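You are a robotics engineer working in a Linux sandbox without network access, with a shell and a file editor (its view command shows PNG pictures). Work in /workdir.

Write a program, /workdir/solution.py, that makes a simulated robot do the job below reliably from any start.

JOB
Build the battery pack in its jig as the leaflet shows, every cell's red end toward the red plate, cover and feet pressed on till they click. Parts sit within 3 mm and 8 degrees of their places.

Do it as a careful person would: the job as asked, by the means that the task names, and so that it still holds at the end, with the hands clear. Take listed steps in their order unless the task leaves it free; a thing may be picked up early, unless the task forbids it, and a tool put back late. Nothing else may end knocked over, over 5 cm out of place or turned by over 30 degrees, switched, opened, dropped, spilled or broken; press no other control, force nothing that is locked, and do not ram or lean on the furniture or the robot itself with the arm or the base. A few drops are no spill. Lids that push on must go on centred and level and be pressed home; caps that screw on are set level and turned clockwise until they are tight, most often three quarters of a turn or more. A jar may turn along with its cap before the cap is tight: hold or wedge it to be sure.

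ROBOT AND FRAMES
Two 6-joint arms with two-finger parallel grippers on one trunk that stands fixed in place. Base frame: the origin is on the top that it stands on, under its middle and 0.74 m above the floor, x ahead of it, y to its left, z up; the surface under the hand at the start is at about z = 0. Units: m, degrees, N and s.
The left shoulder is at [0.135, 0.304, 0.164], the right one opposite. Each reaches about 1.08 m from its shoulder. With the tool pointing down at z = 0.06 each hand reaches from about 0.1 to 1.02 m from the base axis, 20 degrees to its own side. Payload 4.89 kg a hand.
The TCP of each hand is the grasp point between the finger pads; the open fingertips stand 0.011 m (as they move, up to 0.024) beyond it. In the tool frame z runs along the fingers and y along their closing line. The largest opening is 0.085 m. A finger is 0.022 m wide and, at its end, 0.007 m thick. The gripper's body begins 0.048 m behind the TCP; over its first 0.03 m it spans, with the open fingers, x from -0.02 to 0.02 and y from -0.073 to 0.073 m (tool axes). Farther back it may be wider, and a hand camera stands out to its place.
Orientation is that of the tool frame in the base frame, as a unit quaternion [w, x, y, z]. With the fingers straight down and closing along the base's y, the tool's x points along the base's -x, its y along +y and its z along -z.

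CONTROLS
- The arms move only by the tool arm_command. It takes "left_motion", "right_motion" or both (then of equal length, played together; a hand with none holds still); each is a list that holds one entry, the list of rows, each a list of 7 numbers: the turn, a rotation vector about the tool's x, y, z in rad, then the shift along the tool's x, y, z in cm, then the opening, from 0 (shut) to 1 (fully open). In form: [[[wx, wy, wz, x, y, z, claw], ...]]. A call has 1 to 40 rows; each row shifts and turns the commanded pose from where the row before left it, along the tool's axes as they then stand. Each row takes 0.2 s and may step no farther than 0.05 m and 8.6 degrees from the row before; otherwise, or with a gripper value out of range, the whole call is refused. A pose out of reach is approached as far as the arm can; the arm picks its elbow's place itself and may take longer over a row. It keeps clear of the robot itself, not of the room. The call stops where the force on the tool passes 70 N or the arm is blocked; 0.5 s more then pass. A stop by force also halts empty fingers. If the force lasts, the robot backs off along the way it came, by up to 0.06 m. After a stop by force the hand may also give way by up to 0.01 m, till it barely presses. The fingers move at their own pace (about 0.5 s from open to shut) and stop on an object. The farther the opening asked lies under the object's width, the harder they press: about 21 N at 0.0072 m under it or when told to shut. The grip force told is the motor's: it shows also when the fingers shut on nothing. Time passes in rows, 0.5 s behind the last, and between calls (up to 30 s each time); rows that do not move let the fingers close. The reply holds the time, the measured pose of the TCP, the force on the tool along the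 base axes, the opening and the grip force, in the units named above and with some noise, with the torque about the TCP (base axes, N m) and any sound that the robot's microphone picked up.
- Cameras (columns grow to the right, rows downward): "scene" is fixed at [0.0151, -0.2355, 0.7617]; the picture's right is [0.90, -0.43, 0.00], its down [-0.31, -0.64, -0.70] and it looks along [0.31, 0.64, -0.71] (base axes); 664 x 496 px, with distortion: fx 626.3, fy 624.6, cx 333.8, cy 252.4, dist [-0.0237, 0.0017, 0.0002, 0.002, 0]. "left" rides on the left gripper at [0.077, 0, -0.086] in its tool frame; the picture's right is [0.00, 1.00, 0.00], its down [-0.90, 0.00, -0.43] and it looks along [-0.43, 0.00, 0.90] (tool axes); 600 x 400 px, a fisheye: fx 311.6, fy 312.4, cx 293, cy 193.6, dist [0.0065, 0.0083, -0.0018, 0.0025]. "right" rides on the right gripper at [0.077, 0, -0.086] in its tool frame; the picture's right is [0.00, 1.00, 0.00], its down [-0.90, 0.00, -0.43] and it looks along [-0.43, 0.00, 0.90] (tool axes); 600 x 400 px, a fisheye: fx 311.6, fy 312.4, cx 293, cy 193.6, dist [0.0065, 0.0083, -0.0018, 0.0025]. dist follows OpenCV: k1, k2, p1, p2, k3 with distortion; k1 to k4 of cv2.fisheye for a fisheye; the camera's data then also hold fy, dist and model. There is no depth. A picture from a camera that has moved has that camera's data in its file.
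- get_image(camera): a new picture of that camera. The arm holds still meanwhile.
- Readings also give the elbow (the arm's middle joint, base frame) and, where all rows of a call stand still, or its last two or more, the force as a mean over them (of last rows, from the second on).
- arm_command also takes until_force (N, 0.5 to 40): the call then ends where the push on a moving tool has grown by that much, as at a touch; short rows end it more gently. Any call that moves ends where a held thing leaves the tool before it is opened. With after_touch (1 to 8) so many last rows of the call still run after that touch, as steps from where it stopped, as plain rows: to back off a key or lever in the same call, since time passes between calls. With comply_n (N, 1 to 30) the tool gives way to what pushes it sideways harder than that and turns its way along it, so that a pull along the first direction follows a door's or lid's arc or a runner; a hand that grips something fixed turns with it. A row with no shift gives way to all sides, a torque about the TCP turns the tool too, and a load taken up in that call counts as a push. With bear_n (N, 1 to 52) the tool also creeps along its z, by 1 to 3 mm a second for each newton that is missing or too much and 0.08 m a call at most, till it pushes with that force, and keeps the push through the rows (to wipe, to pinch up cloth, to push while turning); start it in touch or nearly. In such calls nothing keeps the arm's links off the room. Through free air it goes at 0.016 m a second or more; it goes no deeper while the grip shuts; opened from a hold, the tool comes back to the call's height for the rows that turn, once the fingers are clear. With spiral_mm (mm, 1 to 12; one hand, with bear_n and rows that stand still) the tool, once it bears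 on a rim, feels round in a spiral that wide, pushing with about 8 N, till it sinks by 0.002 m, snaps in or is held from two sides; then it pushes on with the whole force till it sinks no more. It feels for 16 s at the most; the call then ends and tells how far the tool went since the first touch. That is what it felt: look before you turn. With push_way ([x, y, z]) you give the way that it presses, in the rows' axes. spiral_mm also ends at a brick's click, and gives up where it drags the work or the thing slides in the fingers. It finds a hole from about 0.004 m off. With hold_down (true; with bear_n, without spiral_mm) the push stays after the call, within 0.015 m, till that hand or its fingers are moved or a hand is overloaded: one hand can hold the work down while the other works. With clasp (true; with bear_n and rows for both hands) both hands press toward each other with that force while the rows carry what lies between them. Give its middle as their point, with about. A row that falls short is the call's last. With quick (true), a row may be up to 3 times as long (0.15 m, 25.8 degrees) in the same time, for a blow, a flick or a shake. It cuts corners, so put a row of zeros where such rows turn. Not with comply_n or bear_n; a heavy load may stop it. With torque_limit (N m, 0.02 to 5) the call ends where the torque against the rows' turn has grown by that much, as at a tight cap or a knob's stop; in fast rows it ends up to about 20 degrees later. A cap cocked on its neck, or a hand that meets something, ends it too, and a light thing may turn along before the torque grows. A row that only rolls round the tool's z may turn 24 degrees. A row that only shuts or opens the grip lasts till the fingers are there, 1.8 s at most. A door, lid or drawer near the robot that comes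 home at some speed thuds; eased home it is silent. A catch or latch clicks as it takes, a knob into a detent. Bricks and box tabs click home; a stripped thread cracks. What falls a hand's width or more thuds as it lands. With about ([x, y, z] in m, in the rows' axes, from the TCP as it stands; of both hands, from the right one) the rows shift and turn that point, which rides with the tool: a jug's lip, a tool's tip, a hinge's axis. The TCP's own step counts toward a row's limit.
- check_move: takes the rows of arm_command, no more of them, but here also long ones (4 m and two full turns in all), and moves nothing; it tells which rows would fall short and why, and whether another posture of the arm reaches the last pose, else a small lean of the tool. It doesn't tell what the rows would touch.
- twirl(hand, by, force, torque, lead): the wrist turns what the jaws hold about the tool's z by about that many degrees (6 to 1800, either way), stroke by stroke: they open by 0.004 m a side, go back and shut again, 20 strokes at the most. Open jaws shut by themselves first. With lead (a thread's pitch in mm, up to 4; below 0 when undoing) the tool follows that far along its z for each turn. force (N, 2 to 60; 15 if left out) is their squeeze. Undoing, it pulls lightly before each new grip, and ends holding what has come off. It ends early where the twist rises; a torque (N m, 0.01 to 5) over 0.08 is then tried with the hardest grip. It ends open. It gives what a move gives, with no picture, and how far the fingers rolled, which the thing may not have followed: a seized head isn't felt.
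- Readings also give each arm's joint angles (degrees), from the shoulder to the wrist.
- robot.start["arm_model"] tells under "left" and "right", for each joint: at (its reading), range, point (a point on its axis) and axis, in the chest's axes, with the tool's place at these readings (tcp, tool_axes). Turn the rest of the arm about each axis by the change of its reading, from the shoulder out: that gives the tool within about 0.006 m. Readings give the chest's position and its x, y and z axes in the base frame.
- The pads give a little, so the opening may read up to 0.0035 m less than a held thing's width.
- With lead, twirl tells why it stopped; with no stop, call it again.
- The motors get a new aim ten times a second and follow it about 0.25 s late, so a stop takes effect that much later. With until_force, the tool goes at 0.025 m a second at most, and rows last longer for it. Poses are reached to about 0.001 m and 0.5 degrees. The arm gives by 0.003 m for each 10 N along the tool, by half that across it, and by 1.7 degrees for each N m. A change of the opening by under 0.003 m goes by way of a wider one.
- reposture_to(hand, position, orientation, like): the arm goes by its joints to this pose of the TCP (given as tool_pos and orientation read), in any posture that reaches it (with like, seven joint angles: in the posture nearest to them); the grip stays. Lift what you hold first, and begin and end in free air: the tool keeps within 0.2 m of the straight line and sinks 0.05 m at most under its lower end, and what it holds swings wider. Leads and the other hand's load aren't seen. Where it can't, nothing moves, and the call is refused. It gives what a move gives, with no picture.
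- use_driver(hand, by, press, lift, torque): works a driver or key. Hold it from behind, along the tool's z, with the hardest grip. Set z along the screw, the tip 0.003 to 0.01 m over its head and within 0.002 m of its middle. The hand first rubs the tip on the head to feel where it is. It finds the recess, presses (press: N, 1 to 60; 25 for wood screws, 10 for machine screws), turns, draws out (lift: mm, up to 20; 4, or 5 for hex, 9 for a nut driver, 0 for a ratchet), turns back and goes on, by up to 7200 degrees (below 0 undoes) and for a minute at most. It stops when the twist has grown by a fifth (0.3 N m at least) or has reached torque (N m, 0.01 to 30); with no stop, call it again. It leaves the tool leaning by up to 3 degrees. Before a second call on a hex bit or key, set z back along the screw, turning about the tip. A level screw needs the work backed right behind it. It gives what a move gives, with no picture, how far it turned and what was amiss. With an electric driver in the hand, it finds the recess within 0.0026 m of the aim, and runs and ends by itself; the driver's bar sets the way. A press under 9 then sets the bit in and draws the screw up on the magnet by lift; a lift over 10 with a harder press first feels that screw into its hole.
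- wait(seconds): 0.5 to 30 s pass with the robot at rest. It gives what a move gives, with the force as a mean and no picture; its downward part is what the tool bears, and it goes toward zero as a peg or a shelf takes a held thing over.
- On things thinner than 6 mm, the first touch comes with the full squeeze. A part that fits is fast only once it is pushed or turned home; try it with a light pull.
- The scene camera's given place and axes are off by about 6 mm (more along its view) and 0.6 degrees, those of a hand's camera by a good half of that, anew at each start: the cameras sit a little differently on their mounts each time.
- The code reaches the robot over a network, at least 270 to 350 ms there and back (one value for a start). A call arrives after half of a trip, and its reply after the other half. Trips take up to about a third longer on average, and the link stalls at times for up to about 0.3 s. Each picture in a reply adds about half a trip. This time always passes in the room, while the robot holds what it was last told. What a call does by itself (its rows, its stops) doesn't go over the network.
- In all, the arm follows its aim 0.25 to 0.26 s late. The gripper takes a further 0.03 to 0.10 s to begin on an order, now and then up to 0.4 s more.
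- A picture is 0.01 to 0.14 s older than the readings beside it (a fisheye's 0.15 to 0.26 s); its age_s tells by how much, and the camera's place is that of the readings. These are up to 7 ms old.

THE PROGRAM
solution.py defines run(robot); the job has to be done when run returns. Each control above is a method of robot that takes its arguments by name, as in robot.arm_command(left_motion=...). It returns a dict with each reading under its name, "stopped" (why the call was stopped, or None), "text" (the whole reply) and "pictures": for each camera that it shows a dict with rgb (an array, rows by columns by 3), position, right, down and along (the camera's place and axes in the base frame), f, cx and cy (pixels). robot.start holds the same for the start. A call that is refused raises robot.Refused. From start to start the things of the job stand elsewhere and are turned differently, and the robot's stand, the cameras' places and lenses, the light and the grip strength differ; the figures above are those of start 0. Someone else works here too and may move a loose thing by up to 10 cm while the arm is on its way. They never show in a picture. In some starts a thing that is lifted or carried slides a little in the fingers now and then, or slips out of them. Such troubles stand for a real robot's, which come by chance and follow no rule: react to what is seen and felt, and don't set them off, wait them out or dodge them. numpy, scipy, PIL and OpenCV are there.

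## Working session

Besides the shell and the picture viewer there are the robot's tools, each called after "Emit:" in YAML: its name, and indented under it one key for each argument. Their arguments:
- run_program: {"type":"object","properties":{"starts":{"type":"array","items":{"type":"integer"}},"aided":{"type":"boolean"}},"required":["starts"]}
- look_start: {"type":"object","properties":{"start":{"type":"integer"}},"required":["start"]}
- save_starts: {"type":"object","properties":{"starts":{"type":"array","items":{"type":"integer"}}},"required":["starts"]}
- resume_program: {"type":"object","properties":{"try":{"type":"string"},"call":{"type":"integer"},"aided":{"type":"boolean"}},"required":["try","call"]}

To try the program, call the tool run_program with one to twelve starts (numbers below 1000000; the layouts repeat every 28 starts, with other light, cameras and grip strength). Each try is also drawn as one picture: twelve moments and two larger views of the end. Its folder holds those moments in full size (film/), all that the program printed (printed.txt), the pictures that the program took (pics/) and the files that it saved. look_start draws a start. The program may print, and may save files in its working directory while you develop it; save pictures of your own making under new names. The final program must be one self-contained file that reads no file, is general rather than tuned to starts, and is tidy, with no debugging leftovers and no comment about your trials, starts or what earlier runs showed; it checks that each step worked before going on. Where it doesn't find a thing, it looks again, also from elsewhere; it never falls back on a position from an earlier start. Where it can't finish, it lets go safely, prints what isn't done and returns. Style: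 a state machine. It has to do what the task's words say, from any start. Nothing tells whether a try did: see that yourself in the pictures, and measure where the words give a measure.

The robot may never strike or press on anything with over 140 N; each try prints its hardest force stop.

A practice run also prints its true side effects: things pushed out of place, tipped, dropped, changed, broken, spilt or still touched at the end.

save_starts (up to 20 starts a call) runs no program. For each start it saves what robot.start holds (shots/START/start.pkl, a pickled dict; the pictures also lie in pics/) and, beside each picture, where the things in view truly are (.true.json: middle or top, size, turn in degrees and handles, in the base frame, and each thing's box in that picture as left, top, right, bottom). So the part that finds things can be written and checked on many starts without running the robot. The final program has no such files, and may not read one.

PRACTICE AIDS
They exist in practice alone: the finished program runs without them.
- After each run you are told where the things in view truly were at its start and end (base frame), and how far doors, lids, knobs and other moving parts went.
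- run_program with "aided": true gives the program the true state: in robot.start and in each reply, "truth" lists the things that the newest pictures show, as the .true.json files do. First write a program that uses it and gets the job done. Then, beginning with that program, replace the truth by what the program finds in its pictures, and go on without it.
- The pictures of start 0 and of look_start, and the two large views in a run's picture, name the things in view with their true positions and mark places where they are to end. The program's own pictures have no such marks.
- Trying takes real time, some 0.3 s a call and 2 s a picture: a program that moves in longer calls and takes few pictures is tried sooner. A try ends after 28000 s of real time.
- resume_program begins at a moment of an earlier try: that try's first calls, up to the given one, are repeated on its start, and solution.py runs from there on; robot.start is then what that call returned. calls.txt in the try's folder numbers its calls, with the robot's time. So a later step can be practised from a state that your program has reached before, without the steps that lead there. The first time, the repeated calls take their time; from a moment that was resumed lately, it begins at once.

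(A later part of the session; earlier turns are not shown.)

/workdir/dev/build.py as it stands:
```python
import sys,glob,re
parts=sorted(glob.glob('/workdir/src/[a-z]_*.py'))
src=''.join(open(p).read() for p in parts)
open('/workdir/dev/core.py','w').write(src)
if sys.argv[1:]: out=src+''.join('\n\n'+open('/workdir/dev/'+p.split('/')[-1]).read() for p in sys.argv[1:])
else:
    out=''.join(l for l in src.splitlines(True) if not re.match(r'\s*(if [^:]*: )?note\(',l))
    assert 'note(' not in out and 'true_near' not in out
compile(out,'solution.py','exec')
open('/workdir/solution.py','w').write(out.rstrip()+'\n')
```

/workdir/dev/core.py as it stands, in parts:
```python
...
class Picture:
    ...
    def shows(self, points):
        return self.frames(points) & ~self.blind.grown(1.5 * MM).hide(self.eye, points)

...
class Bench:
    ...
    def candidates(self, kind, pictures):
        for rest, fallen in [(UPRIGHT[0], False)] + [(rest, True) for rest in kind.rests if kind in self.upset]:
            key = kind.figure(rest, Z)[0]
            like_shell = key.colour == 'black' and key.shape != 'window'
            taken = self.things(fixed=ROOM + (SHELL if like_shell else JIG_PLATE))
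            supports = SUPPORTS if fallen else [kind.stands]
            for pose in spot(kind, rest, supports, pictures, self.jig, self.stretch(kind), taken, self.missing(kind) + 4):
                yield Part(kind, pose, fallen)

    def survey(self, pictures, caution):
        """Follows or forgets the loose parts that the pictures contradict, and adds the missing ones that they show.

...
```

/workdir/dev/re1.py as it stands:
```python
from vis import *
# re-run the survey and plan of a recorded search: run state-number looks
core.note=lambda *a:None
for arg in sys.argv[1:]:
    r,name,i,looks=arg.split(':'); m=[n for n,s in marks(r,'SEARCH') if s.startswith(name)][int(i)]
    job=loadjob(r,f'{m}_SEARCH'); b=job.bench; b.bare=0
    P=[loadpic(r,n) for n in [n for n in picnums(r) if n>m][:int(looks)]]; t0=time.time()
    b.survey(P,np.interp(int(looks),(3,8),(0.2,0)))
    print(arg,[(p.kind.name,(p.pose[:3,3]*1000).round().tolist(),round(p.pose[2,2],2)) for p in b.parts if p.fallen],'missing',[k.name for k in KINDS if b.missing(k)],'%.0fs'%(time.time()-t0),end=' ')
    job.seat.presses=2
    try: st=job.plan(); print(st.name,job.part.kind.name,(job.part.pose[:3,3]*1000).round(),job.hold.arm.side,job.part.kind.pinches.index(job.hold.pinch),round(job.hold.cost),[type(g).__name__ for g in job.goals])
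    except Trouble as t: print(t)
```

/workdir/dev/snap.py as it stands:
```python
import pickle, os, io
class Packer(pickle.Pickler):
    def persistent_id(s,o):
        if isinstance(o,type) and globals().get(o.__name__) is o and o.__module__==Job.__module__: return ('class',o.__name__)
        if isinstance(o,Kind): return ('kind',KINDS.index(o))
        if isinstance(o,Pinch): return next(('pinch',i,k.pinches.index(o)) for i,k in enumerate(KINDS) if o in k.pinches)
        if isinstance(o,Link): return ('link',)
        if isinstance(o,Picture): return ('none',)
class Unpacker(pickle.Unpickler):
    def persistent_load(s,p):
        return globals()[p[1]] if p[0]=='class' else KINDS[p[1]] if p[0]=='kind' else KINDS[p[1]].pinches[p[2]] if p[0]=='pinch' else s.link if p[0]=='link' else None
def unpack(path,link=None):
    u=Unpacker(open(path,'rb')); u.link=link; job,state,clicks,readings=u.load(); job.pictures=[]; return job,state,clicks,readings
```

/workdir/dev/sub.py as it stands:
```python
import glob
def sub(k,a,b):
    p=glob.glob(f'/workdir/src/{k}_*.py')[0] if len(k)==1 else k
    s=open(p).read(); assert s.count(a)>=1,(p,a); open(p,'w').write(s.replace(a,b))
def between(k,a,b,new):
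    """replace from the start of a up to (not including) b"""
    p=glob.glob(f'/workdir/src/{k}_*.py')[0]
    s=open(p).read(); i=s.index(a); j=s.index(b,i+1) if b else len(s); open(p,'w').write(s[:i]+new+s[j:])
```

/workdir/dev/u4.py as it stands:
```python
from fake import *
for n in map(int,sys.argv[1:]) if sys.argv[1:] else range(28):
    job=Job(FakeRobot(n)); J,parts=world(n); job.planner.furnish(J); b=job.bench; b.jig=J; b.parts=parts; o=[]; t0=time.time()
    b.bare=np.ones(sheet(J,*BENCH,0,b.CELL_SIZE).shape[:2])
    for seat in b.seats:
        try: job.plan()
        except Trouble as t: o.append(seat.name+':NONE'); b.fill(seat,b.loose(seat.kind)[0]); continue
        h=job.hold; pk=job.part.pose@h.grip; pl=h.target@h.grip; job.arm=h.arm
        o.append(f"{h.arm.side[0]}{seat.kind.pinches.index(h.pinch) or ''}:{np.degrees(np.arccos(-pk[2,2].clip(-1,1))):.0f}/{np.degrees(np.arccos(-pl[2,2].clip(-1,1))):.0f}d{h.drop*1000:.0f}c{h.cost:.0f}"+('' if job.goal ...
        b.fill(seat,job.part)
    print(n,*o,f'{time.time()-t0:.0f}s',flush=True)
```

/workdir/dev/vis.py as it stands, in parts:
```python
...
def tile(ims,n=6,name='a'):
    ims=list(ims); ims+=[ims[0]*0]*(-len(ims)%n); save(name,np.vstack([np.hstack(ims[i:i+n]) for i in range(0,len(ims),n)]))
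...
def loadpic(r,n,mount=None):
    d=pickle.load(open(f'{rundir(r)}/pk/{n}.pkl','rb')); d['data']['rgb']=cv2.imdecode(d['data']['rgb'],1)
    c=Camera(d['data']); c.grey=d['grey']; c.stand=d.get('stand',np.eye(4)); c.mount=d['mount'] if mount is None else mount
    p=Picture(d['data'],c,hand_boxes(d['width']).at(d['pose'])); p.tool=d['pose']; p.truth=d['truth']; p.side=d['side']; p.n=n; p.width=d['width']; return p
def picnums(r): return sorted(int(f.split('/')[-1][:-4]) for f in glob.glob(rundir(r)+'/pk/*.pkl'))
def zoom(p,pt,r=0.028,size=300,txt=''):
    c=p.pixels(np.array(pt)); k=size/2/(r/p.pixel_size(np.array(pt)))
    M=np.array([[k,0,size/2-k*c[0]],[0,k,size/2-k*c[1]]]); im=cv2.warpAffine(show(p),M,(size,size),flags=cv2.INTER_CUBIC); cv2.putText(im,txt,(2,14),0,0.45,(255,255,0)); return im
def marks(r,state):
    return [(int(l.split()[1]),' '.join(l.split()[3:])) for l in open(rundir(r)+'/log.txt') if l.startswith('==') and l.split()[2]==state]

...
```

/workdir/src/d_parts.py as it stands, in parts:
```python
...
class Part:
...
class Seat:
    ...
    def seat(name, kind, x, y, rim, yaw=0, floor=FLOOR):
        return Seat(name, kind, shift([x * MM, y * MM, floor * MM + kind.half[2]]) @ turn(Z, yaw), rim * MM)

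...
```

```bash
cd /workdir/dev; sed -i 's/^core.note=lambda \*a:None/core.note=lambda *a:print(*a) if a[0].strip()=="cand" else None/' re1.py; (python3 re1.py '32_15:foot 2:0:3' '32_15:foot 2:0:5' '32_15:fuse:0:3' '32_15:fuse:0:6'  > a.txt 2>&1 &); python3 re1.py '32_3:fuse:0:3' '32_3:fuse:0:4' '32_3:fuse:0:8' '32_3:fuse:0:11'; sleep 5; cat a.txt; python3 - <<'E'
from vis import *
r='32_3'; m=[n for n,s in marks(r,'SEARCH') if s.startswith('fuse')][0]
ns=[n for n in picnums(r) if n>m][:11]; c=np.array((0.274,0.196,0.015))
tile([zoom(p,c,0.04,300,str(p.n)) for p in [loadpic(r,n) for n in ns] if p.shows(c)],4)
E
```

```text
   cand fuse [(0.75, [462, 261, 13], 0.0, 0), (0.43, [406, 330, 6], 0.0, 1), (0.4, [405, 215, 13], 1.0, 1)]
32_3:fuse:0:3 [] missing ['fuse'] 5s the fuse was not found
   cand fuse [(0.88, [275, 197, 13], 1.0, 0), (0.88, [275, 197, 13], 1.0, 0), (0.87, [463, 261, 12], 0.1, 0)]
32_3:fuse:0:4 [] missing ['fuse'] 5s the fuse was not found
   cand fuse [(0.88, [275, 197, 13], 1.0, 0), (0.88, [275, 197, 13], 1.0, 0), (0.7, [463, 149, 14], -0.0, 0)]
32_3:fuse:0:8 [] missing ['fuse'] 9s the fuse was not found
   cand fuse [(0.9, [273, 196, 15], 1.0, 1), (0.9, [273, 196, 15], 1.0, 1), (0.74, [274, 196, 13], 1.0, 0)]
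32_3:fuse:0:11 [('fuse', [273.0, 196.0, 15.0], np.float64(1.0))] missing [] 10s APPROACH fuse [273. 196.  15.] right 2 10 ['Seat']
   cand foot [(0.4, [65, 510, 5], 1.0, 1), (0.4, [410, 227, 35], 1.0, 1), (0.4, [430, 220, 17], 1.0, 1)]
32_15:foot 2:0:3 [] missing ['foot'] 1s the foot 2 was not found
   cand foot [(0.85, [247, 329, 36], 1.0, 1), (0.52, [247, 328, 36], -0.1, 1), (0.5, [246, 329, 35], -0.0, 1)]
32_15:foot 2:0:5 [('foot', [247.0, 329.0, 36.0], np.float64(1.0))] missing [] 3s APPROACH foot [247. 329.  36.] left 0 1 ['Seat']
   cand fuse [(0.7, [325, 695, 11], 0.0, 1), (0.4, [256, 477, 13], 1.0, 0), (0.4, [256, 477, 13], 1.0, 0)]
32_15:fuse:0:3 [] missing ['fuse'] 5s the fuse was not found
   cand fuse [(0.7, [325, 695, 11], 0.0, 1), (0.65, [456, 451, 12], 0.0, 0), (0.5, [455, 452, 13], -0.1, 0)]
32_15:fuse:0:6 [('fuse', [325.0, 695.0, 11.0], np.float64(0.03))] missing [] 6s APPROACH fuse [325. 695.  11.] left 5 3 ['NoneType']
```

View /workdir/view/a.png

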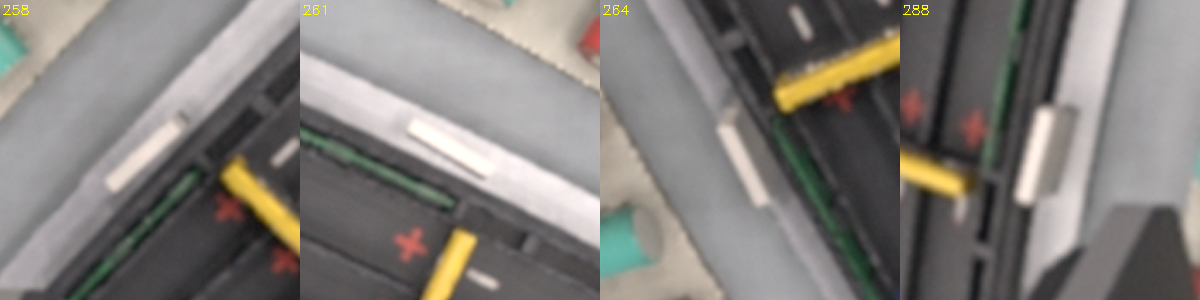

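```bash
cd /workdir/dev; python3 - <<'E'
from sub import *
sub('f','''                yield Part(kind, pose, fallen)
''','''                yield Part(kind, pose, fallen)
                if kind in self.upset and not fallen:
                    yield Part(kind, pose, fallen=True)
''')
E
cat > x.py <<'E'
_r=np.random.default_rng(); _t={}
TIMES=lambda seat:_t.setdefault(seat.name,int(_r.random()<(0.5 if 'plate' in seat.name or 'cell' in seat.name else 0.6 if seat.name=='cover' else 1)))
GIVE_UP=6
E
python3 build.py snap.py hook.py x.py drop.py; python3 re1.py '32_3:fuse:0:4'; timeout 400 python3 u4.py 0 5 12 16 19
```

```text
   cand fuse [(0.91, [275, 196, 15], 1.0, 1), (0.91, [275, 196, 14], 1.0, 1), (0.88, [275, 197, 13], 1.0, 0)]
32_3:fuse:0:4 [('fuse', [275.0, 196.0, 15.0], np.float64(1.0))] missing [] 5s APPROACH fuse [275. 196.  15.] right 2 10 ['Seat']
0 r1:15/15d5c7 r1:25/25d4c8 r:5/5d0c2 r1:30/30d7c12 r:0/0d6c3 r:0/0d5c1 r:0/0d8c3 r:0/0d8c2 r:0/0d8c2 r:0/0d8c3 r:0/0d8c2 r:5/5d8c3 r:5/5d0c5 r:10/10d0c2 r:30/30d0c10 7s
5 l:15/15d6c4 l:10/10d5c2 r:10/10d0c1 r:25/25d2c5 r:0/0d6c3 r:15/15d6c3 r:0/0d8c3 r:0/0d8c2 r:0/0d8c2 r:0/0d8c3 r:0/0d8c2 r:5/5d8c3 r:0/0d0c4 r:10/10d0c1 r:20/20d0c2 8s
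12 l:10/10d5c3 l:5/5d5c7 l:15/15d1c2 l:10/10d0c15 l:20/20d8c10 l:25/25d8c5 l:15/15d9c3 l:15/15d9c4 l:15/15d9c4 l:20/20d9c4 l:20/20d9c5 l:15/15d9c5 r:20/20d0c16 l:10/10d0c1 l:10/10d0c2 5s
16 l:10/10d5c4 l1:20/20d4c7 l:15/15d1c5 l:10/10d0c12 l:20/20d8c10 l:15/15d6c8 l:15/15d9c3 l:15/15d9c4 l:15/15d9c4 l:20/20d9c4 l:20/20d9c5 l:15/15d9c5 l1:20/27d0c13ROUND2 l:10/10d0c1 l:20/20d0c3 7s
19 r1:20/20d6c8 r1:30/30d5c10 r1:10/10d4c6 r1:35/35d7c14 r:0/0d6c3 r:0/0d5c3 r:0/0d8c3 r:0/0d8c2 r:0/0d8c2 r:0/0d8c3 r:0/0d8c2 r:0/0d8c2 r:0/0d0c5 r:30/30d0c4 r:20/20d0c6 7s
```

Emit:
run_program:
  starts: [7,20]
  aided: true

```text
start 7: the program ran to its end; ended at 2852 s after 1343 calls; force stops 0; side effects: none; picture: runs/033_start7/film.png
truly, at the start (base frame, m): black contact plate middle [0.341, 0.443, 0.013], turned 1.0 degrees; blue contact plate middle [0.261, 0.442, 0.013], turned 1.0 degrees; yellow contact plate middle [0.381, 0.444, 0.013], turned 1.0 degrees; red contact plate middle [0.301, 0.442, 0.013], turned 1.0 degrees; green protection board middle [0.388, 0.256, 0.016], turned -87.0 degrees; white thermal fuse middle [0.421, 0.444, 0.013], turned -89.0 degrees; teal lithium cell middle [0.325, 0.35, 0.013], turned 3.0 degrees; teal lithium cell middle [0.327, 0.312, 0.013], turned 3.0 degrees; teal lithium cell middle [0.329, 0.273, 0.013], turned -177.0 degrees; teal lithium cell middle [0.33, 0.234, 0.013], turned 3.0 degrees; teal lithium cell middle [0.332, 0.195, 0.013], turned -177.0 degrees; teal lithium cell middle [0.334, 0.156, 0.013], turned 3.0 degrees; pack cover middle [0.452, 0.248, 0.009], turned -92.0 degrees; pack foot middle [0.475, 0.406, 0.006], turned -62.0 degrees; pack foot middle [0.438, 0.512, 0.006], turned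 -66.0 degrees; contact rack middle [0.341, 0.443, 0.005], turned -89.0 degrees
truly, at the end (base frame, m): blue contact plate middle [0.236, 0.256, 0.018], turned -90.0 degrees; yellow contact plate middle [0.236, 0.184, 0.018], turned -90.0 degrees; red contact plate middle [0.236, 0.11, 0.018], turned -90.0 degrees; green protection board middle [0.26, 0.255, 0.02], turned -90.0 degrees; white thermal fuse middle [0.261, 0.152, 0.018], turned -90.0 degrees; teal lithium cell middle [0.226, 0.22, 0.018], turned -90.0 degrees; teal lithium cell middle [0.272, 0.259, 0.028], turned -43.0 degrees; teal lithium cell middle [0.247, 0.292, 0.018], turned -90.0 degrees; teal lithium cell middle [0.246, 0.147, 0.018], turned -90.0 degrees; teal lithium cell middle [0.246, 0.22, 0.018], turned -90.0 degrees; teal lithium cell middle [0.226, 0.292, 0.018], turned -90.0 degrees; pack cover middle [0.196, 0.229, 0.025], turned -109.0 degrees; pack foot middle [0.232, 0.12, 0.027], turned 3.0 degrees; pack foot middle [0.223, 0.122, 0.015], turned 91.0 degrees; green main board middle [0.445, -0.3, 0.018], turned -90.0 degrees; netbook leaflet middle [0.614, -0.28, 0.133], turned -90.0 degrees
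GRASP: harness drop
GRASP: harness drop
GRASP: the yellow plate is not between the fingers
GRASP: the yellow plate is not between the fingers
CARRY: harness drop
APPROACH: the board is not where it was seen
GRASP: harness drop
GRASP: harness drop
GRASP: harness drop
CARRY: harness drop
PLAN: the front cell 3 was not found
PLAN: the front cell 3 was not found
CARRY: harness drop
INSERT: the cover does not go in
PLAN: the cover was not found
PLAN: the cover was not found
GRASP: harness drop
INSERT: the foot 1 does not go in
INSERT: the foot 1 does not go in
INSERT: the foot 1 does not go in
GRASP: harness drop
PRESS: the foot 2 is not in its seat
PRESS: the foot 2 is not in its seat
PLAN: the foot 2 was not found
PLAN: the foot 2 was not found
The battery pack is built.

start 20: the program ran to its end; ended at 3774 s after 1734 calls; force stops 0; side effects: bp cell3 on the floor; picture: runs/033_start20/film.png
truly, at the start (base frame, m): black contact plate middle [0.273, 0.657, 0.013], turned -14.0 degrees; blue contact plate middle [0.196, 0.677, 0.013], turned -14.0 degrees; yellow contact plate middle [0.312, 0.647, 0.013], turned -14.0 degrees; red contact plate middle [0.234, 0.667, 0.013], turned -14.0 degrees; green protection board middle [0.405, 0.432, 0.016], turned -96.0 degrees; white thermal fuse middle [0.351, 0.637, 0.013], turned -104.0 degrees; teal lithium cell middle [0.356, 0.535, 0.013], turned -6.0 degrees; teal lithium cell middle [0.352, 0.496, 0.013], turned -6.0 degrees; teal lithium cell middle [0.348, 0.457, 0.013], turned 174.0 degrees; teal lithium cell middle [0.344, 0.419, 0.013], turned -6.0 degrees; teal lithium cell middle [0.34, 0.38, 0.013], turned 174.0 degrees; teal lithium cell middle [0.336, 0.341, 0.013],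 turned -6.0 degrees; pack cover middle [0.472, 0.42, 0.009], turned -90.0 degrees; pack foot middle [0.43, 0.699, 0.006], turned -64.0 degrees; pack foot middle [0.478, 0.654, 0.006], turned -55.0 degrees; contact rack middle [0.273, 0.657, 0.005], turned -104.0 degrees
truly, at the end (base frame, m): green protection board middle [0.262, 0.455, 0.02], turned -90.0 degrees; pack cover middle [0.24, 0.42, 0.028], turned -90.0 degrees; pack foot middle [0.232, 0.321, 0.037], turned 6.0 degrees; pack foot middle [0.437, 0.27, 0.006], turned 175.0 degrees; grey netbook speaker middle [0.458, -0.305, 0.005], turned -95.0 degrees; purple usb board middle [0.336, -0.406, 0.015], turned -90.0 degrees; grey netbook speaker middle [0.458, -0.385, 0.005], turned -85.0 degrees; card rest middle [0.282, -0.348, 0.006], turned -90.0 degrees; green main board middle [0.445, -0.1, 0.018], turned -90.0 degrees; board rest middle [0.445, -0.1, 0.006], turned -90.0 degrees; blue netbook chassis middle [0.288, -0.1, 0.014], turned -90.0 degrees; netbook leaflet middle [0.614, -0.08, 0.133], turned -90.0 degrees
GRASP: harness drop
APPROACH: the yellow plate is not where it was seen
CARRY: harness drop
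PLAN: there is no way to take the blue plate to its seat
PLAN: there is no way to take the blue plate to its seat
CARRY: harness drop
CARRY: harness drop
APPROACH: the fuse is not where it was seen
GRASP: the fuse is not between the fingers
PRESS: the back cell 1 stands proud
PRESS: the back cell 1 stands proud
PRESS: the back cell 1 stands proud
PRESS: the back cell 1 stands proud
PLAN: there is no way to take the cell to its seat
PRESS: the back cell 1 stands proud
GRASP: harness drop
INSERT: the back cell 2 does not go in
CARRY: harness drop
PLAN: the front cell 3 was not found
PLAN: the front cell 3 was not found
the cover is down, but no click was heard
CHECK: the cover does not look right in its seat
the cover is down, but no click was heard
CHECK: the cover does not look right in its seat
PLAN: the cover was not found
the cover is down, but no click was heard
CHECK: the cover does not look right in its seat
the cover is down, but no click was heard
CHECK: the cover does not look right in its seat
PLAN: the cover was not found
CARRY: harness drop
APPROACH: the foot is not where it was seen
INSERT: the foot 1 does not go in
PRESS: the foot 1 does not click and may be upside down
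CARRY: harness drop
The battery pack is built.
```

```bash
cd /workdir; cat > dev/show.sh <<'E'
#!/bin/bash
grep -v "^   push\|^  w \|^  seated\|^calib\|^  feel\|blackness" /workdir/runs/$1/out.txt | sed 's/np.float64//g' | cut -c1-${2:-180} | uniq | awk '/cand/{c++; if(c>2) next} !/cand/{c=0} {print}'
E
chmod +x dev/show.sh; dev/show.sh 033_start7 | sed -n '1,135p'
```

```text
searched 8 []
black plate left pinch 0 cost 3.5 drop 6.0 ['Seat']
  hover [ 0.2 -0.5 17.5] 1.0 0.61 [('black co', [1, 0, 0], 0, 1.0), ('contact ', [1, 0, -8], 0, -89.0)]
DROP GRASP 6 7 [0.341 0.431 0.079]
!! GRASP: harness drop
   cand black plate [(0.79, [340, 442, 13], 1.0, 1), (0.76, [340, 442, 13], 1.0, 1), (0.76, [340, 442, 13], 1.0, 1)]
searched 3 []
  FOUND []
black plate left pinch 0 cost 3.5 drop 6.0 ['Seat']
  hover [ 0.1 -0.4 19.4] 1.0 0.59 [('black co', [1, 0, 0], 0, 1.0), ('contact ', [1, 1, -8], 0, -89.0)]
SEATED black plate [('black co', [0, 1, 0], 0, 90.0)]
red plate left pinch 0 cost 6.6 drop 4.0 ['Seat']
  hover [-0.1 -0.5  3.8] 1.0 0.86 [('red cont', [1, 0, 0], 0, 1.0)]
SEATED red plate [('red cont', [1, 0, 0], 0, -90.0)]
yellow plate right pinch 0 cost 0.5 drop 0.5 ['Seat']
  hover [ 0.5 -0.7  2.1] 1.0 0.8 [('yellow c', [1, 1, 0], 0, 1.0)]
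DROP GRASP 6 7 [0.38  0.441 0.079]
!! GRASP: harness drop
   cand yellow plate [(0.92, [380, 445, 12], 0.2, 1), (0.92, [380, 445, 12], 0.2, 1), (0.79, [380, 445, 12], 0.4, 1)]
searched 3 []
  FOUND [([0.38, 0.445, 0.012], 80, 0, [('yellow c', [0, 1, 0], 82, 1.0)])]
yellow plate right pinch 3 cost 0.8 drop 0.0 ['Hold', 'Seat']
  hover [-0.2  0.3 -9.5] 1.0 0.96 [('yellow c', [1, 0, 0], 82, 1.0)]
!! GRASP: the yellow plate is not between the fingers
   cand yellow plate [(0.9, [380, 447, 11], 0.2, 1), (0.8, [386, 447, 7], 1.0, 1), (0.78, [380, 447, 11], 0.5, 1)]
searched 3 []
  FOUND [([0.38, 0.447, 0.011], 81, 1, [('yellow c', [0, 0, 1], 82, 2.0)])]
yellow plate right pinch 3 cost 0.4 drop 0.0 ['Hold', 'Seat']
  hover [ 0.4 -0.1  9.6] 1.0 0.95 [('yellow c', [0, 0, 1], 82, 2.0)]
!! GRASP: the yellow plate is not between the fingers
   cand yellow plate [(0.92, [380, 447, 11], 0.2, 1), (0.73, [381, 447, 11], 0.3, 1), (0.73, [381, 447, 11], 0.3, 1)]
searched 3 []
  FOUND [([0.38, 0.447, 0.011], 81, 1, [('yellow c', [0, 0, 1], 82, 2.0)])]
yellow plate right pinch 4 cost 2.8 drop 0.0 ['NoneType']
  hover [0.1 0.5 5.7] 1.0 0.97 [('yellow c', [0, 0, 1], 82, 2.0)]
   cand yellow plate [(0.89, [379, 98, 3], -0.0, 1), (0.72, [379, 91, -1], 1.0, 0), (0.72, [379, 91, -1], 1.0, 0)]
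searched 3 []
  FOUND [([0.379, 0.098, 0.003], 90, -88, [('yellow c', [0, 0, 0], 90, -88.0)])]
yellow plate right pinch 3 cost 0.0 drop 0.0 ['Hold', 'Seat']
  hover [-0.2  0.7  0.5] 1.0 0.95 [('yellow c', [0, -1, 0], 90, -88.0)]
SEATED yellow plate [('yellow c', [1, 0, 0], 0, -90.0)]
blue plate left pinch 1 cost 10.0 drop 4.0 ['Seat']
  hover [-0.2  0.5 22.3] 1.0 0.94 [('blue con', [0, 0, 0], 0, 2.0)]
SEATED blue plate [('blue con', [0, 0, 0], 0, -90.0)]
board left pinch 0 cost 3.0 drop 5.5 ['Seat']
  hover [-0.2  0.3  1. ] 1.0 0.79 [('green pr', [0, 0, 4], 0, -87.0)]
DROP CARRY 2 6 [0.292 0.238 0.081]
!! CARRY: harness drop
   cand board [(0.75, [310, 258, 24], 0.0, 1), (0.5, [313, 327, 25], 0.0, 1), (0.43, [291, 329, 25], -0.1, 1)]
searched 3 []
  FOUND [([0.31, 0.258, 0.024], 89, 177, [('green pr', [-3, 0, 1], 90, -93.0)])]
board right pinch 0 cost 0.5 drop 0.0 ['NoneType']
  hover [-0.4 -0.8  7.2] 0.58 0.94 [('teal lit', [1, 1, 0], 0, -177.0)]
   cand cell [(0.79, [138, 272, 9], 1.0, 1), (0.79, [138, 272, 9], 1.0, 1), (0.63, [138, 273, 13], 1.0, 1)]
searched 3 []
  FOUND [([0.31, 0.258, 0.024], 89, 177, [])]
board left pinch 1 cost 1.0 drop 0.0 ['Hold', 'Seat']
  hover [ -2.1  -2.  -12.9] 0.78 0.16 []
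!! APPROACH: the board is not where it was seen
   cand board [((0.78), [275, 213, 26], 0.1, 0), ((0.65), [213, 199, 6], -0.0, 1), ((0.65), [213, 268, 6], -0.0, 1)]
   cand board [((0.78), [275, 213, 27], 0.1, 1), ((0.51), [225, 261, 27], 0.1, 0), ((0.47), [269, 208, 15], 1.0, 1)]
searched 4 []
  FOUND [([0.275, 0.213, 0.027], 87, -134, [('green pr', [-2, -2, -1], 93, -44.0)])]
board right pinch 1 cost 0.9 drop 0.0 ['Hold', 'Seat']
  hover [ 0.4  0.1 -7. ] 0.82 0.92 [('green pr', [-2, -3, -1], 93, -44.0)]
SEATED board [('green pr', [1, 1, 3], 0, -90.0)]
fuse right pinch 0 cost 2.1 drop 5.5 ['Seat']
  hover [-0.   0.1  8. ] 1.0 0.96 [('white th', [0, 1, 0], 0, -88.0)]
DROP GRASP 6 7 [0.42  0.443 0.079]
!! GRASP: harness drop
   cand fuse [(0.95, [415, 445, 16], 0.9, 1), (0.95, [415, 445, 16], 0.9, 1), (0.95, [414, 445, 16], 0.9, 1)]
searched 3 []
  FOUND [([0.415, 0.445, 0.016], 24, -148, [('white th', [1, 1, 1], 30, -82.0)])]
fuse right pinch 0 cost 3.8 drop 5.5 ['Seat']
  hover [-0.3  0.1 -9.5] 1.0 0.75 [('white th', [2, 0, 1], 30, -82.0)]
SEATED fuse [('white th', [1, 1, 1], 0, -90.0)]
back cell 1 right pinch 0 cost 3.2 drop 9.0 ['Seat']
  hover [ 0.1 -0.3 -1.5] 1.0 0.92 [('teal lit', [0, 1, 0], 15, -150.0)]
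DROP GRASP 7 8 [0.139 0.272 0.075]
!! GRASP: harness drop
   cand cell [(0.77, [135, 269, 9], 1.0, 1), (0.77, [135, 269, 9], 1.0, 1), (0.59, [135, 269, 13], 1.0, 1)]
searched 3 []
  FOUND [([0.135, 0.269, 0.009], 0, -52, [('teal lit', [0, 0, 0], 10, -150.0)])]
back cell 1 right pinch 0 cost 3.2 drop 9.0 ['Seat']
  hover [ 0.2 -0.5 -0.9] 1.0 0.93 [('teal lit', [0, 0, 0], 10, -150.0)]
SEATED back cell 1 [('teal lit', [0, 0, 0], 7, -90.0)]
back cell 2 right pinch 0 cost 2.3 drop 8.0 ['Seat']
  hover [-0.4  0.4  0.2] 1.0 0.91 [('teal lit', [0, 0, 0], 0, -177.0)]
SEATED back cell 2 [('teal lit', [1, 0, 0], 5, -90.0)]
back cell 3 right pinch 0 cost 2.3 drop 8.0 ['Seat']
  hover [-0.1 -0.7 -1. ] 1.0 0.95 [('teal lit', [0, 1, 0], 0, 3.0)]
DROP GRASP 6 7 [0.33  0.233 0.074]
!! GRASP: harness drop
   cand cell [(0.85, [332, 234, 11], 1.0, 1), (0.85, [332, 234, 11], 1.0, 1), (0.81, [332, 234, 13], 1.0, 1)]
searched 3 []
  FOUND [([0.332, 0.234, 0.011], 1, 101, [('teal lit', [0, 0, 2], 1, 3.0)])]
back cell 3 right pinch 0 cost 2.3 drop 8.0 ['Seat']
  hover [0.1 0.6 1.6] 1.0 0.95 [('teal lit', [0, 0, 2], 1, 3.0)]
SEATED back cell 3 [('teal lit', [0, 0, 0], 8, -90.0)]
front cell 1 right pinch 0 cost 2.7 drop 8.0 ['Seat']
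  hover [ 0.1 -0.3  1.4] 1.0 0.96 [('teal lit', [0, 1, 0], 0, 3.0)]
SEATED front cell 1 [('teal lit', [1, 0, 0], 7, -90.0)]
front cell 2 right pinch 0 cost 2.4 drop 8.0 ['Seat']
  hover [ 0.1 -0.5  0.3] 1.0 0.96 [('teal lit', [0, 1, 0], 0, 3.0)]
DROP CARRY 9 15 [0.248 0.244 0.075]
!! CARRY: harness drop
   cand cell [(0.67, [247, 148, 19], 1.0, 0), (0.62, [323, 349, 16], 1.0, 0), (0.41, [247, 158, 19], 1.0, 0)]
   cand cell [(0.66, [246, 149, 23], 1.0, 0), (0.52, [247, 159, 21], 1.0, 0), (0.36, [225, 303, 18], 1.0, 0)]
searched 20 [('cell', 1)]
  FOUND []
front cell 2 left pinch 0 cost 2.4 drop 8.5 ['Seat']
  hover [ 0.2  0.1 -0.6] 1.0 0.94 [('teal lit', [0, 0, 0], 0, 3.0)]
SEATED front cell 2 [('teal lit', [1, 0, 0], 3, -90.0)]
!! PLAN: the front cell 3 was not found
   cand cell [(0.4, [272, 235, 13], 1.0, 0), (0.4, [272, 235, 13], 1.0, 0), (0.4, [262, 235, 13], 1.0, 0)]
   cand cell [(0.65, [246, 149, 21], 1.0, 0), (0.4, [223, 295, 9], 1.0, 0), (0.4, [222, 305, 9], 1.0, 0)]
searched 20 [('cell', 1)]
  FOUND []
!! PLAN: the front cell 3 was not found
HARNESS gives up front cell 3
cover left pinch 0 cost 0.2 drop 0.0 ['Seat']
  hover [-0.4  0.2 -1.9] 1.0 0.94 [('pack cov', [1, -1, 2], 0, -92.0)]
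DROP CARRY 4 8 [0.273 0.22  0.075]
!! CARRY: harness drop
   cand cover [(0.73, [320, 219, 24], 0.9, 1), (0.4, [368, 195, 7], 1.0, 1), (0.4, [368, 195, 7], 1.0, 1)]
searched 3 []
  FOUND [([0.32, 0.219, 0.024], 22, -2, [('pack cov', [0, -1, 1], 22, -93.0)])]
cover left pinch 0 cost 0.6 drop 0.0 ['Seat']
  hover [-0.3  0.5  1.1] 1.0 0.91 [('pack cov', [0, -1, 1], 22, -93.0)]
!! INSERT: the cover does not go in
   cand cover [(0.81, [238, 218, 39], 1.0, 0), (0.47, [225, 199, 34], 1.0, 0), (0.4, [473, 325, 37], 1.0, 1)]
   cand cover [(0.81, [238, 218, 39], 1.0, 0), (0.47, [225, 199, 34], 1.0, 0), (0.4, [342, 163, 7], 1.0, 0)]
searched 20 [('cover', 1)]
  FOUND []
!! PLAN: the cover was not found
```

```bash
cd /workdir; dev/show.sh 033_start20 170 | sed -n '8,175p'
```

```text
!! GRASP: harness drop
   cand red plate [(0.92, [231, 665, 13], 1.0, 1), (0.9, [231, 665, 13], 1.0, 1), (0.89, [231, 665, 13], 1.0, 1)]
searched 3 []
  FOUND []
red plate left pinch 0 cost 6.9 drop 4.5 ['Seat']
  hover [-0.4  0.2 -8.7] 1.0 0.77 [('red cont', [2, 0, 0], 11, -14.0)]
SEATED red plate [('red cont', [0, 1, 0], 0, 90.0)]
yellow plate left pinch 0 cost 1.8 drop 1.0 ['Seat']
  hover [-3.9  2.1 15.9] 1.0 0.85 [('yellow c', [1, 0, 0], 5, -14.0)]
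!! APPROACH: the yellow plate is not where it was seen
   cand yellow plate [((0.76), [307, 648, 13], 1.0, 1), ((0.76), [307, 648, 13], 1.0, 1), ((0.73), [307, 648, 13], 1.0, 1)]
searched 3 []
  FOUND []
yellow plate left pinch 0 cost 1.8 drop 1.0 ['Seat']
  hover [-0.3  0.2  1.8] 1.0 0.81 [('yellow c', [1, 0, 0], 5, -14.0)]
SEATED yellow plate [('yellow c', [1, 1, 0], 0, 90.0)]
blue plate left pinch 1 cost 18.4 drop 7.5 ['Seat']
  hover [  2.8  -0.5 -10.3] 1.0 0.84 [('blue con', [-1, 1, 0], 11, -14.0)]
DROP CARRY 33 36 [0.241 0.503 0.084]
!! CARRY: harness drop
   cand blue plate [(0.95, [244, 478, 18], -0.3, 1), (0.81, [250, 475, 10], 1.0, 0), (0.81, [250, 475, 10], 1.0, 0)]
searched 3 []
  FOUND [([0.244, 0.478, 0.018], 108, -18, [('blue con', [0, 1, -1], 110, 12.0)])]
!! PLAN: there is no way to take the blue plate to its seat
   cand blue plate [(0.94, [244, 478, 18], -0.3, 1), (0.83, [250, 476, 9], 1.0, 0), (0.83, [250, 476, 9], 1.0, 0)]
searched 3 []
  FOUND [([0.244, 0.478, 0.018], 108, -18, [('blue con', [0, 1, -1], 110, 12.0)])]
!! PLAN: there is no way to take the blue plate to its seat
HARNESS gives up blue plate
board left pinch 0 cost 9.9 drop 8.0 ['Seat']
  hover [ 0.2  0.3 -0.7] 1.0 0.8 [('green pr', [0, 0, 4], 0, -96.0)]
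DROP CARRY 0 9 [0.404 0.424 0.107]
!! CARRY: harness drop
   cand board [(0.79, [404, 431, 12], 1.0, 1), (0.76, [404, 431, 12], 1.0, 1), (0.76, [404, 431, 12], 1.0, 1)]
searched 3 []
  FOUND []
board left pinch 0 cost 9.9 drop 8.0 ['Seat']
  hover [-0.3  0.5 -6.3] 1.0 0.81 [('green pr', [0, 1, 4], 0, -96.0)]
SEATED board [('green pr', [1, 0, 3], 0, -90.0)]
fuse left pinch 0 cost 5.4 drop 7.5 ['Seat']
  hover [-1.2  0.1  2.3] 1.0 0.96 [('white th', [0, 1, 0], 0, -104.0)]
DROP CARRY 1 14 [0.353 0.591 0.105]
!! CARRY: harness drop
   cand fuse [(0.82, [402, 406, 10], 1.0, 1), (0.82, [402, 406, 10], 1.0, 1), (0.74, [463, 463, 12], 0.0, 0)]
searched 3 []
  FOUND [([0.402, 0.406, 0.01], 16, -24, [])]
fuse left pinch 0 cost 5.3 drop 7.5 ['Seat']
  hover [  3.2   0.8 -24.4] 1.0 0.48 []
!! APPROACH: the fuse is not where it was seen
   cand fuse [((0.77), [403, 431, 8], 0.8, 1), ((0.76), [404, 439, 9], 0.8, 1), ((0.76), [404, 439, 9], 0.8, 1)]
searched 3 []
  FOUND []
fuse left pinch 0 cost 4.9 drop 7.5 ['Seat']
  hover [-0.4 -0.2  0.6] 1.0 0.57 []
!! GRASP: the fuse is not between the fingers
   cand fuse [(0.4, [253, 489, 13], 1.0, 0), (0.4, [253, 489, 13], 1.0, 1), (0.4, [253, 489, 13], 1.0, 0)]
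   cand fuse [((0.5), [240, 294, 6], -0.0, 1), (0.4, [253, 489, 13], 1.0, 0), (0.4, [253, 489, 13], 1.0, 1)]
searched 14 []
  FOUND [([0.341, 0.632, 0.011], 86, 165, [('white th', [0, 1, 1], 90, -105.0)])]
fuse left pinch 4 cost 1.2 drop 0.0 ['Hold', 'Seat']
  hover [ 0. -0. -2.] 1.0 0.99 [('white th', [0, 1, 1], 90, -105.0)]
SEATED fuse [('white th', [0, 0, 1], 0, -90.0)]
back cell 1 left pinch 0 cost 3.5 drop 9.0 ['Seat']
  hover [-0.5  0.3  3.1] 1.0 0.95 [('teal lit', [0, 1, 0], 0, 174.0)]
!! PRESS: the back cell 1 stands proud
   cand cell [(0.9, [250, 491, 24], 1.0, 1), (0.9, [250, 491, 24], 1.0, 1), (0.49, [349, 458, 17], 1.0, 0)]
searched 3 []
  FOUND [([0.25, 0.491, 0.024], 1, 118, [('teal lit', [0, 1, 0], 1, -90.0)])]
!! PRESS: the back cell 1 stands proud
   cand cell [(0.89, [250, 491, 24], 1.0, 1), (0.89, [250, 491, 24], 1.0, 1), (0.75, [356, 534, 13], 1.0, 0)]
searched 3 []
  FOUND [([0.25, 0.491, 0.024], 1, 134, [('teal lit', [0, 1, 0], 0, -90.0)])]
back cell 1 left pinch 0 cost 3.3 drop 9.0 ['Seat']
  hover [ 0.2  0.2 -1.6] 1.0 0.89 [('blue con', [-12, -13, -3], 144, 0.0), ('teal lit', [0, 0, 0], 0, -90.0)]
!! PRESS: the back cell 1 stands proud
   cand cell [(0.9, [249, 491, 22], 1.0, 1), (0.9, [249, 491, 22], 1.0, 1), (0.7, [344, 418, 13], 1.0, 0)]
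searched 3 []
  FOUND [([0.249, 0.491, 0.022], 1, 81, [('teal lit', [0, 1, 1], 7, -90.0)])]
!! PRESS: the back cell 1 stands proud
   cand cell [(0.89, [249, 492, 23], 1.0, 1), (0.89, [249, 492, 22], 1.0, 1), (0.75, [355, 535, 13], 1.0, 0)]
searched 3 []
  FOUND [([0.249, 0.492, 0.023], 1, 159, [('teal lit', [0, 0, 0], 7, -90.0)])]
!! PLAN: there is no way to take the cell to its seat
   cand cell [(0.87, [249, 491, 23], 1.0, 1), (0.87, [249, 491, 23], 1.0, 1), (0.66, [356, 535, 13], 1.0, 0)]
searched 3 []
  FOUND [([0.249, 0.491, 0.023], 2, 163, [('teal lit', [0, 1, 0], 7, -90.0)])]
!! PRESS: the back cell 1 stands proud
HARNESS gives up back cell 1
back cell 2 left pinch 0 cost 3.7 drop 9.0 ['Seat']
  hover [-0.5  0.5 -3.7] 1.0 0.95 [('teal lit', [1, 0, 0], 0, 174.0)]
DROP GRASP 6 7 [0.347 0.456 0.075]
!! GRASP: harness drop
   cand cell [(0.9, [346, 457, 13], 1.0, 1), (0.87, [346, 457, 13], 1.0, 1), (0.87, [346, 457, 13], 1.0, 1)]
searched 3 []
  FOUND []
back cell 2 left pinch 0 cost 3.7 drop 9.0 ['Seat']
  hover [0.2 0.2 4.4] 1.0 0.93 [('teal lit', [0, 1, 0], 1, 174.0)]
!! INSERT: the back cell 2 does not go in
   cand cell [(0.83, [408, 609, 9], 1.0, 1), (0.83, [408, 609, 9], 1.0, 1), (0.68, [355, 536, 17], 1.0, 0)]
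searched 3 []
  FOUND [([0.408, 0.609, 0.009], 0, -98, [('teal lit', [0, 0, 0], 21, 180.0)])]
back cell 2 left pinch 0 cost 3.7 drop 9.0 ['Seat']
  hover [-0.   0.3  1.2] 1.0 0.94 [('teal lit', [0, 0, 0], 21, 180.0)]
SEATED back cell 2 [('teal lit', [0, 2, 0], 23, -90.0)]
back cell 3 left pinch 0 cost 3.8 drop 9.0 ['Seat']
  hover [-0.3  0.6 -2. ] 1.0 0.95 [('teal lit', [0, 0, 0], 1, -6.0)]
SEATED back cell 3 [('teal lit', [1, 1, 0], 7, -90.0)]
front cell 1 left pinch 0 cost 4.4 drop 9.0 ['Seat']
  hover [-0.5  0.2 -6.9] 1.0 0.95 [('teal lit', [0, 0, 0], 0, -6.0)]
SEATED front cell 1 [('teal lit', [0, 1, 0], 7, -90.0)]
front cell 2 left pinch 0 cost 5.1 drop 9.0 ['Seat']
  hover [-0.6  0.  -4.8] 1.0 0.85 [('teal lit', [0, 0, 0], 0, -6.0)]
SEATED front cell 2 [('teal lit', [0, 2, 0], 7, -90.0)]
front cell 3 left pinch 0 cost 5.0 drop 9.0 ['Seat']
  hover [-0.6 -0.2 -1.7] 1.0 0.91 [('teal lit', [1, 1, 0], 0, -6.0)]
DROP CARRY 10 36 [0.315 0.392 0.106]
!! CARRY: harness drop
   cand cell [(0.64, [247, 348, 21], 1.0, 0), (0.4, [239, 495, 13], 1.0, 0), (0.4, [239, 495, 13], 1.0, 0)]
   cand cell [(0.89, [247, 493, 23], 1.0, 0), (0.59, [247, 348, 21], 1.0, 0), (0.45, [226, 431, 19], 1.0, 0)]
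searched 20 [('cell', 1)]
  FOUND []
!! PLAN: the front cell 3 was not found
   cand cell [(0.81, [247, 493, 23], 1.0, 0), (0.6, [245, 348, 22], 1.0, 0), (0.36, [247, 504, 23], 1.0, 0)]
   cand cell [(0.78, [247, 493, 23], 1.0, 0), (0.6, [245, 348, 22], 1.0, 0), (0.34, [247, 504, 22], 1.0, 0)]
searched 20 [('cell', 1)]
  FOUND []
!! PLAN: the front cell 3 was not found
HARNESS gives up front cell 3
cover right pinch 0 cost 16.3 drop 0.0 ['Seat']
  hover [-0.4  0.2 -4.1] 0.81 0.88 [('pack cov', [0, 0, 2], 0, -90.0)]
!! the cover is down, but no click was heard
!! CHECK: the cover does not look right in its seat
   cand cover [(0.64, [240, 420, 26], 1.0, 0), (0.4, [379, 474, 7], 1.0, 1), (0.4, [379, 474, 7], 1.0, 1)]
   cand cover [(0.64, [240, 420, 26], 1.0, 0), (0.4, [523, 327, 7], 1.0, 1), (0.4, [523, 327, 7], 1.0, 1)]
searched 20 [('cover', 1)]
  FOUND []
!! the cover is down, but no click was heard
!! CHECK: the cover does not look right in its seat
   cand cover [(0.65, [240, 420, 27], 1.0, 0), (0.4, [280, 248, 7], 1.0, 1), (0.4, [280, 248, 7], 1.0, 1)]
   cand cover [(0.68, [240, 420, 27], 1.0, 0), (0.4, [183, 275, 7], 1.0, 0), (0.4, [183, 275, 7], 1.0, 0)]
searched 20 [('cover', 1)]
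  FOUND []
!! PLAN: the cover was not found
   cand cover [(0.68, [240, 420, 27], 1.0, 0), (0.46, [228, 400, 27], 1.0, 0), (0.4, [536, 479, 7], 1.0, 1)]
   cand cover [(0.68, [240, 420, 27], 1.0, 0), (0.46, [228, 400, 27], 1.0, 0), (0.4, [539, 487, 7], 1.0, 1)]
searched 20 [('cover', 1)]
  FOUND []
!! the cover is down, but no click was heard
!! CHECK: the cover does not look right in its seat
   cand cover [(0.65, [240, 420, 27], 1.0, 0), (0.4, [278, 249, 7], 1.0, 1), (0.4, [278, 249, 7], 1.0, 1)]
   cand cover [(0.68, [240, 420, 27], 1.0, 0), (0.4, [389, 249, 7], 1.0, 1), (0.4, [389, 249, 7], 1.0, 1)]
searched 20 [('cover', 1)]
  FOUND []
!! the cover is down, but no click was heard
!! CHECK: the cover does not look right in its seat
   cand cover [(0.65, [240, 420, 27], 1.0, 0), (0.4, [277, 248, 7], 1.0, 1), (0.4, [277, 248, 7], 1.0, 1)]
   cand cover [(0.68, [240, 420, 27], 1.0, 0), (0.4, [384, 252, 7], 1.0, 1), (0.4, [384, 252, 7], 1.0, 1)]
searched 20 [('cover', 1)]
  FOUND []
!! PLAN: the cover was not found
HARNESS gives up cover
foot 1 left pinch 0 cost 0.9 drop 0.0 ['Seat']
  hover [0.3 0.5 0.1] 1.0 0.99 [('pack foo', [0, 0, 1], 0, -55.0)]
DROP CARRY 18 23 [0.251 0.535 0.082]
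!! CARRY: harness drop
   cand foot [(0.88, [256, 604, 7], -0.0, 1), (0.88, [256, 604, 7], -0.0, 1), (0.82, [256, 605, 6], 0.9, 1)]
searched 3 []
  FOUND [([0.256, 0.604, 0.007], 90, -162, [('pack foo', [-1, 0, 0], 90, -69.0)])]
```

```bash
cd /workdir; ls; ls dev src runs | head -150; wc -l src/*.py
```

```text
dev
pics
runs
shots
solution.py
src
start0
view
dev:
a.txt
a1.py
a2.py
a3.py
a4.py
a5.py
a6.py
a7.py
a8.py
a9.py
b1.py
base0.py
build.py
cal006.npy
cam0.py
core.py
drop.py
drops.py
e.py
e1.py
ev.py
ev1.txt
ev2.txt
ev3.py
fake.py
hook.py
kin0.py
kinbot.py
m1.py
m1a.txt
m1b.txt
m2.py
m3.py
m4.py
m5.py
m6.py
mc.py
mc1.txt
mc2.txt
p1.py
p2.py
p3.py
p4.py
p5.py
p6.py
re1.py
show.sh
snap.py
src_v1
src_v2
sub.py
t1.py
t10.py
t11.py
t12.py
t13.py
t14.py
t2.py
t3.py
t4.py
t5.py
t6.py
t7.py
t8.py
t9.py
u1.py
u2.py
u3.py
u4.py
u4a.txt
u4b.txt
u5.py
v1.py
v2.py
v3.py
v4.py
v5.py
vis.py
w1.py
w2.py
w3.py
w4.py
w5.py
w6.py
w7.py
x.py
y1.py
y2.py
y3.py
y4.py
z1.py

runs:
002_start2
004_start0
005_start0
006_start0
007_start0
008_start0
009_start1
010_start1
011_start1
012_start1
013_start2
014_start2
015_start12
015_start3
015_start4
015_start5
015_start6
015_start7
016_start0
016_start1
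016_start10
016_start11
016_start13
016_start15
016_start17
016_start2
016_start8
016_start9
017_start1
017_start15
018_start1
019_start0
019_start13
019_start9
020_start0
021_start14
022_start0
022_start1
023_start1
024_start14
024_start16
024_start19
024_start22
025_start22
026_start12
026_start14
026_start15
026_start22
027_start14
028_start28
028_start31
028_start33
028_start36
028_start38
028_start42
028_start45
  154 src/a_geometry.py
  215 src/b_arm.py
  233 src/c_vision.py
  318 src/d_parts.py
  252 src/e_planner.py
  173 src/f_bench.py
  464 src/g_job.py
 1809 total
```

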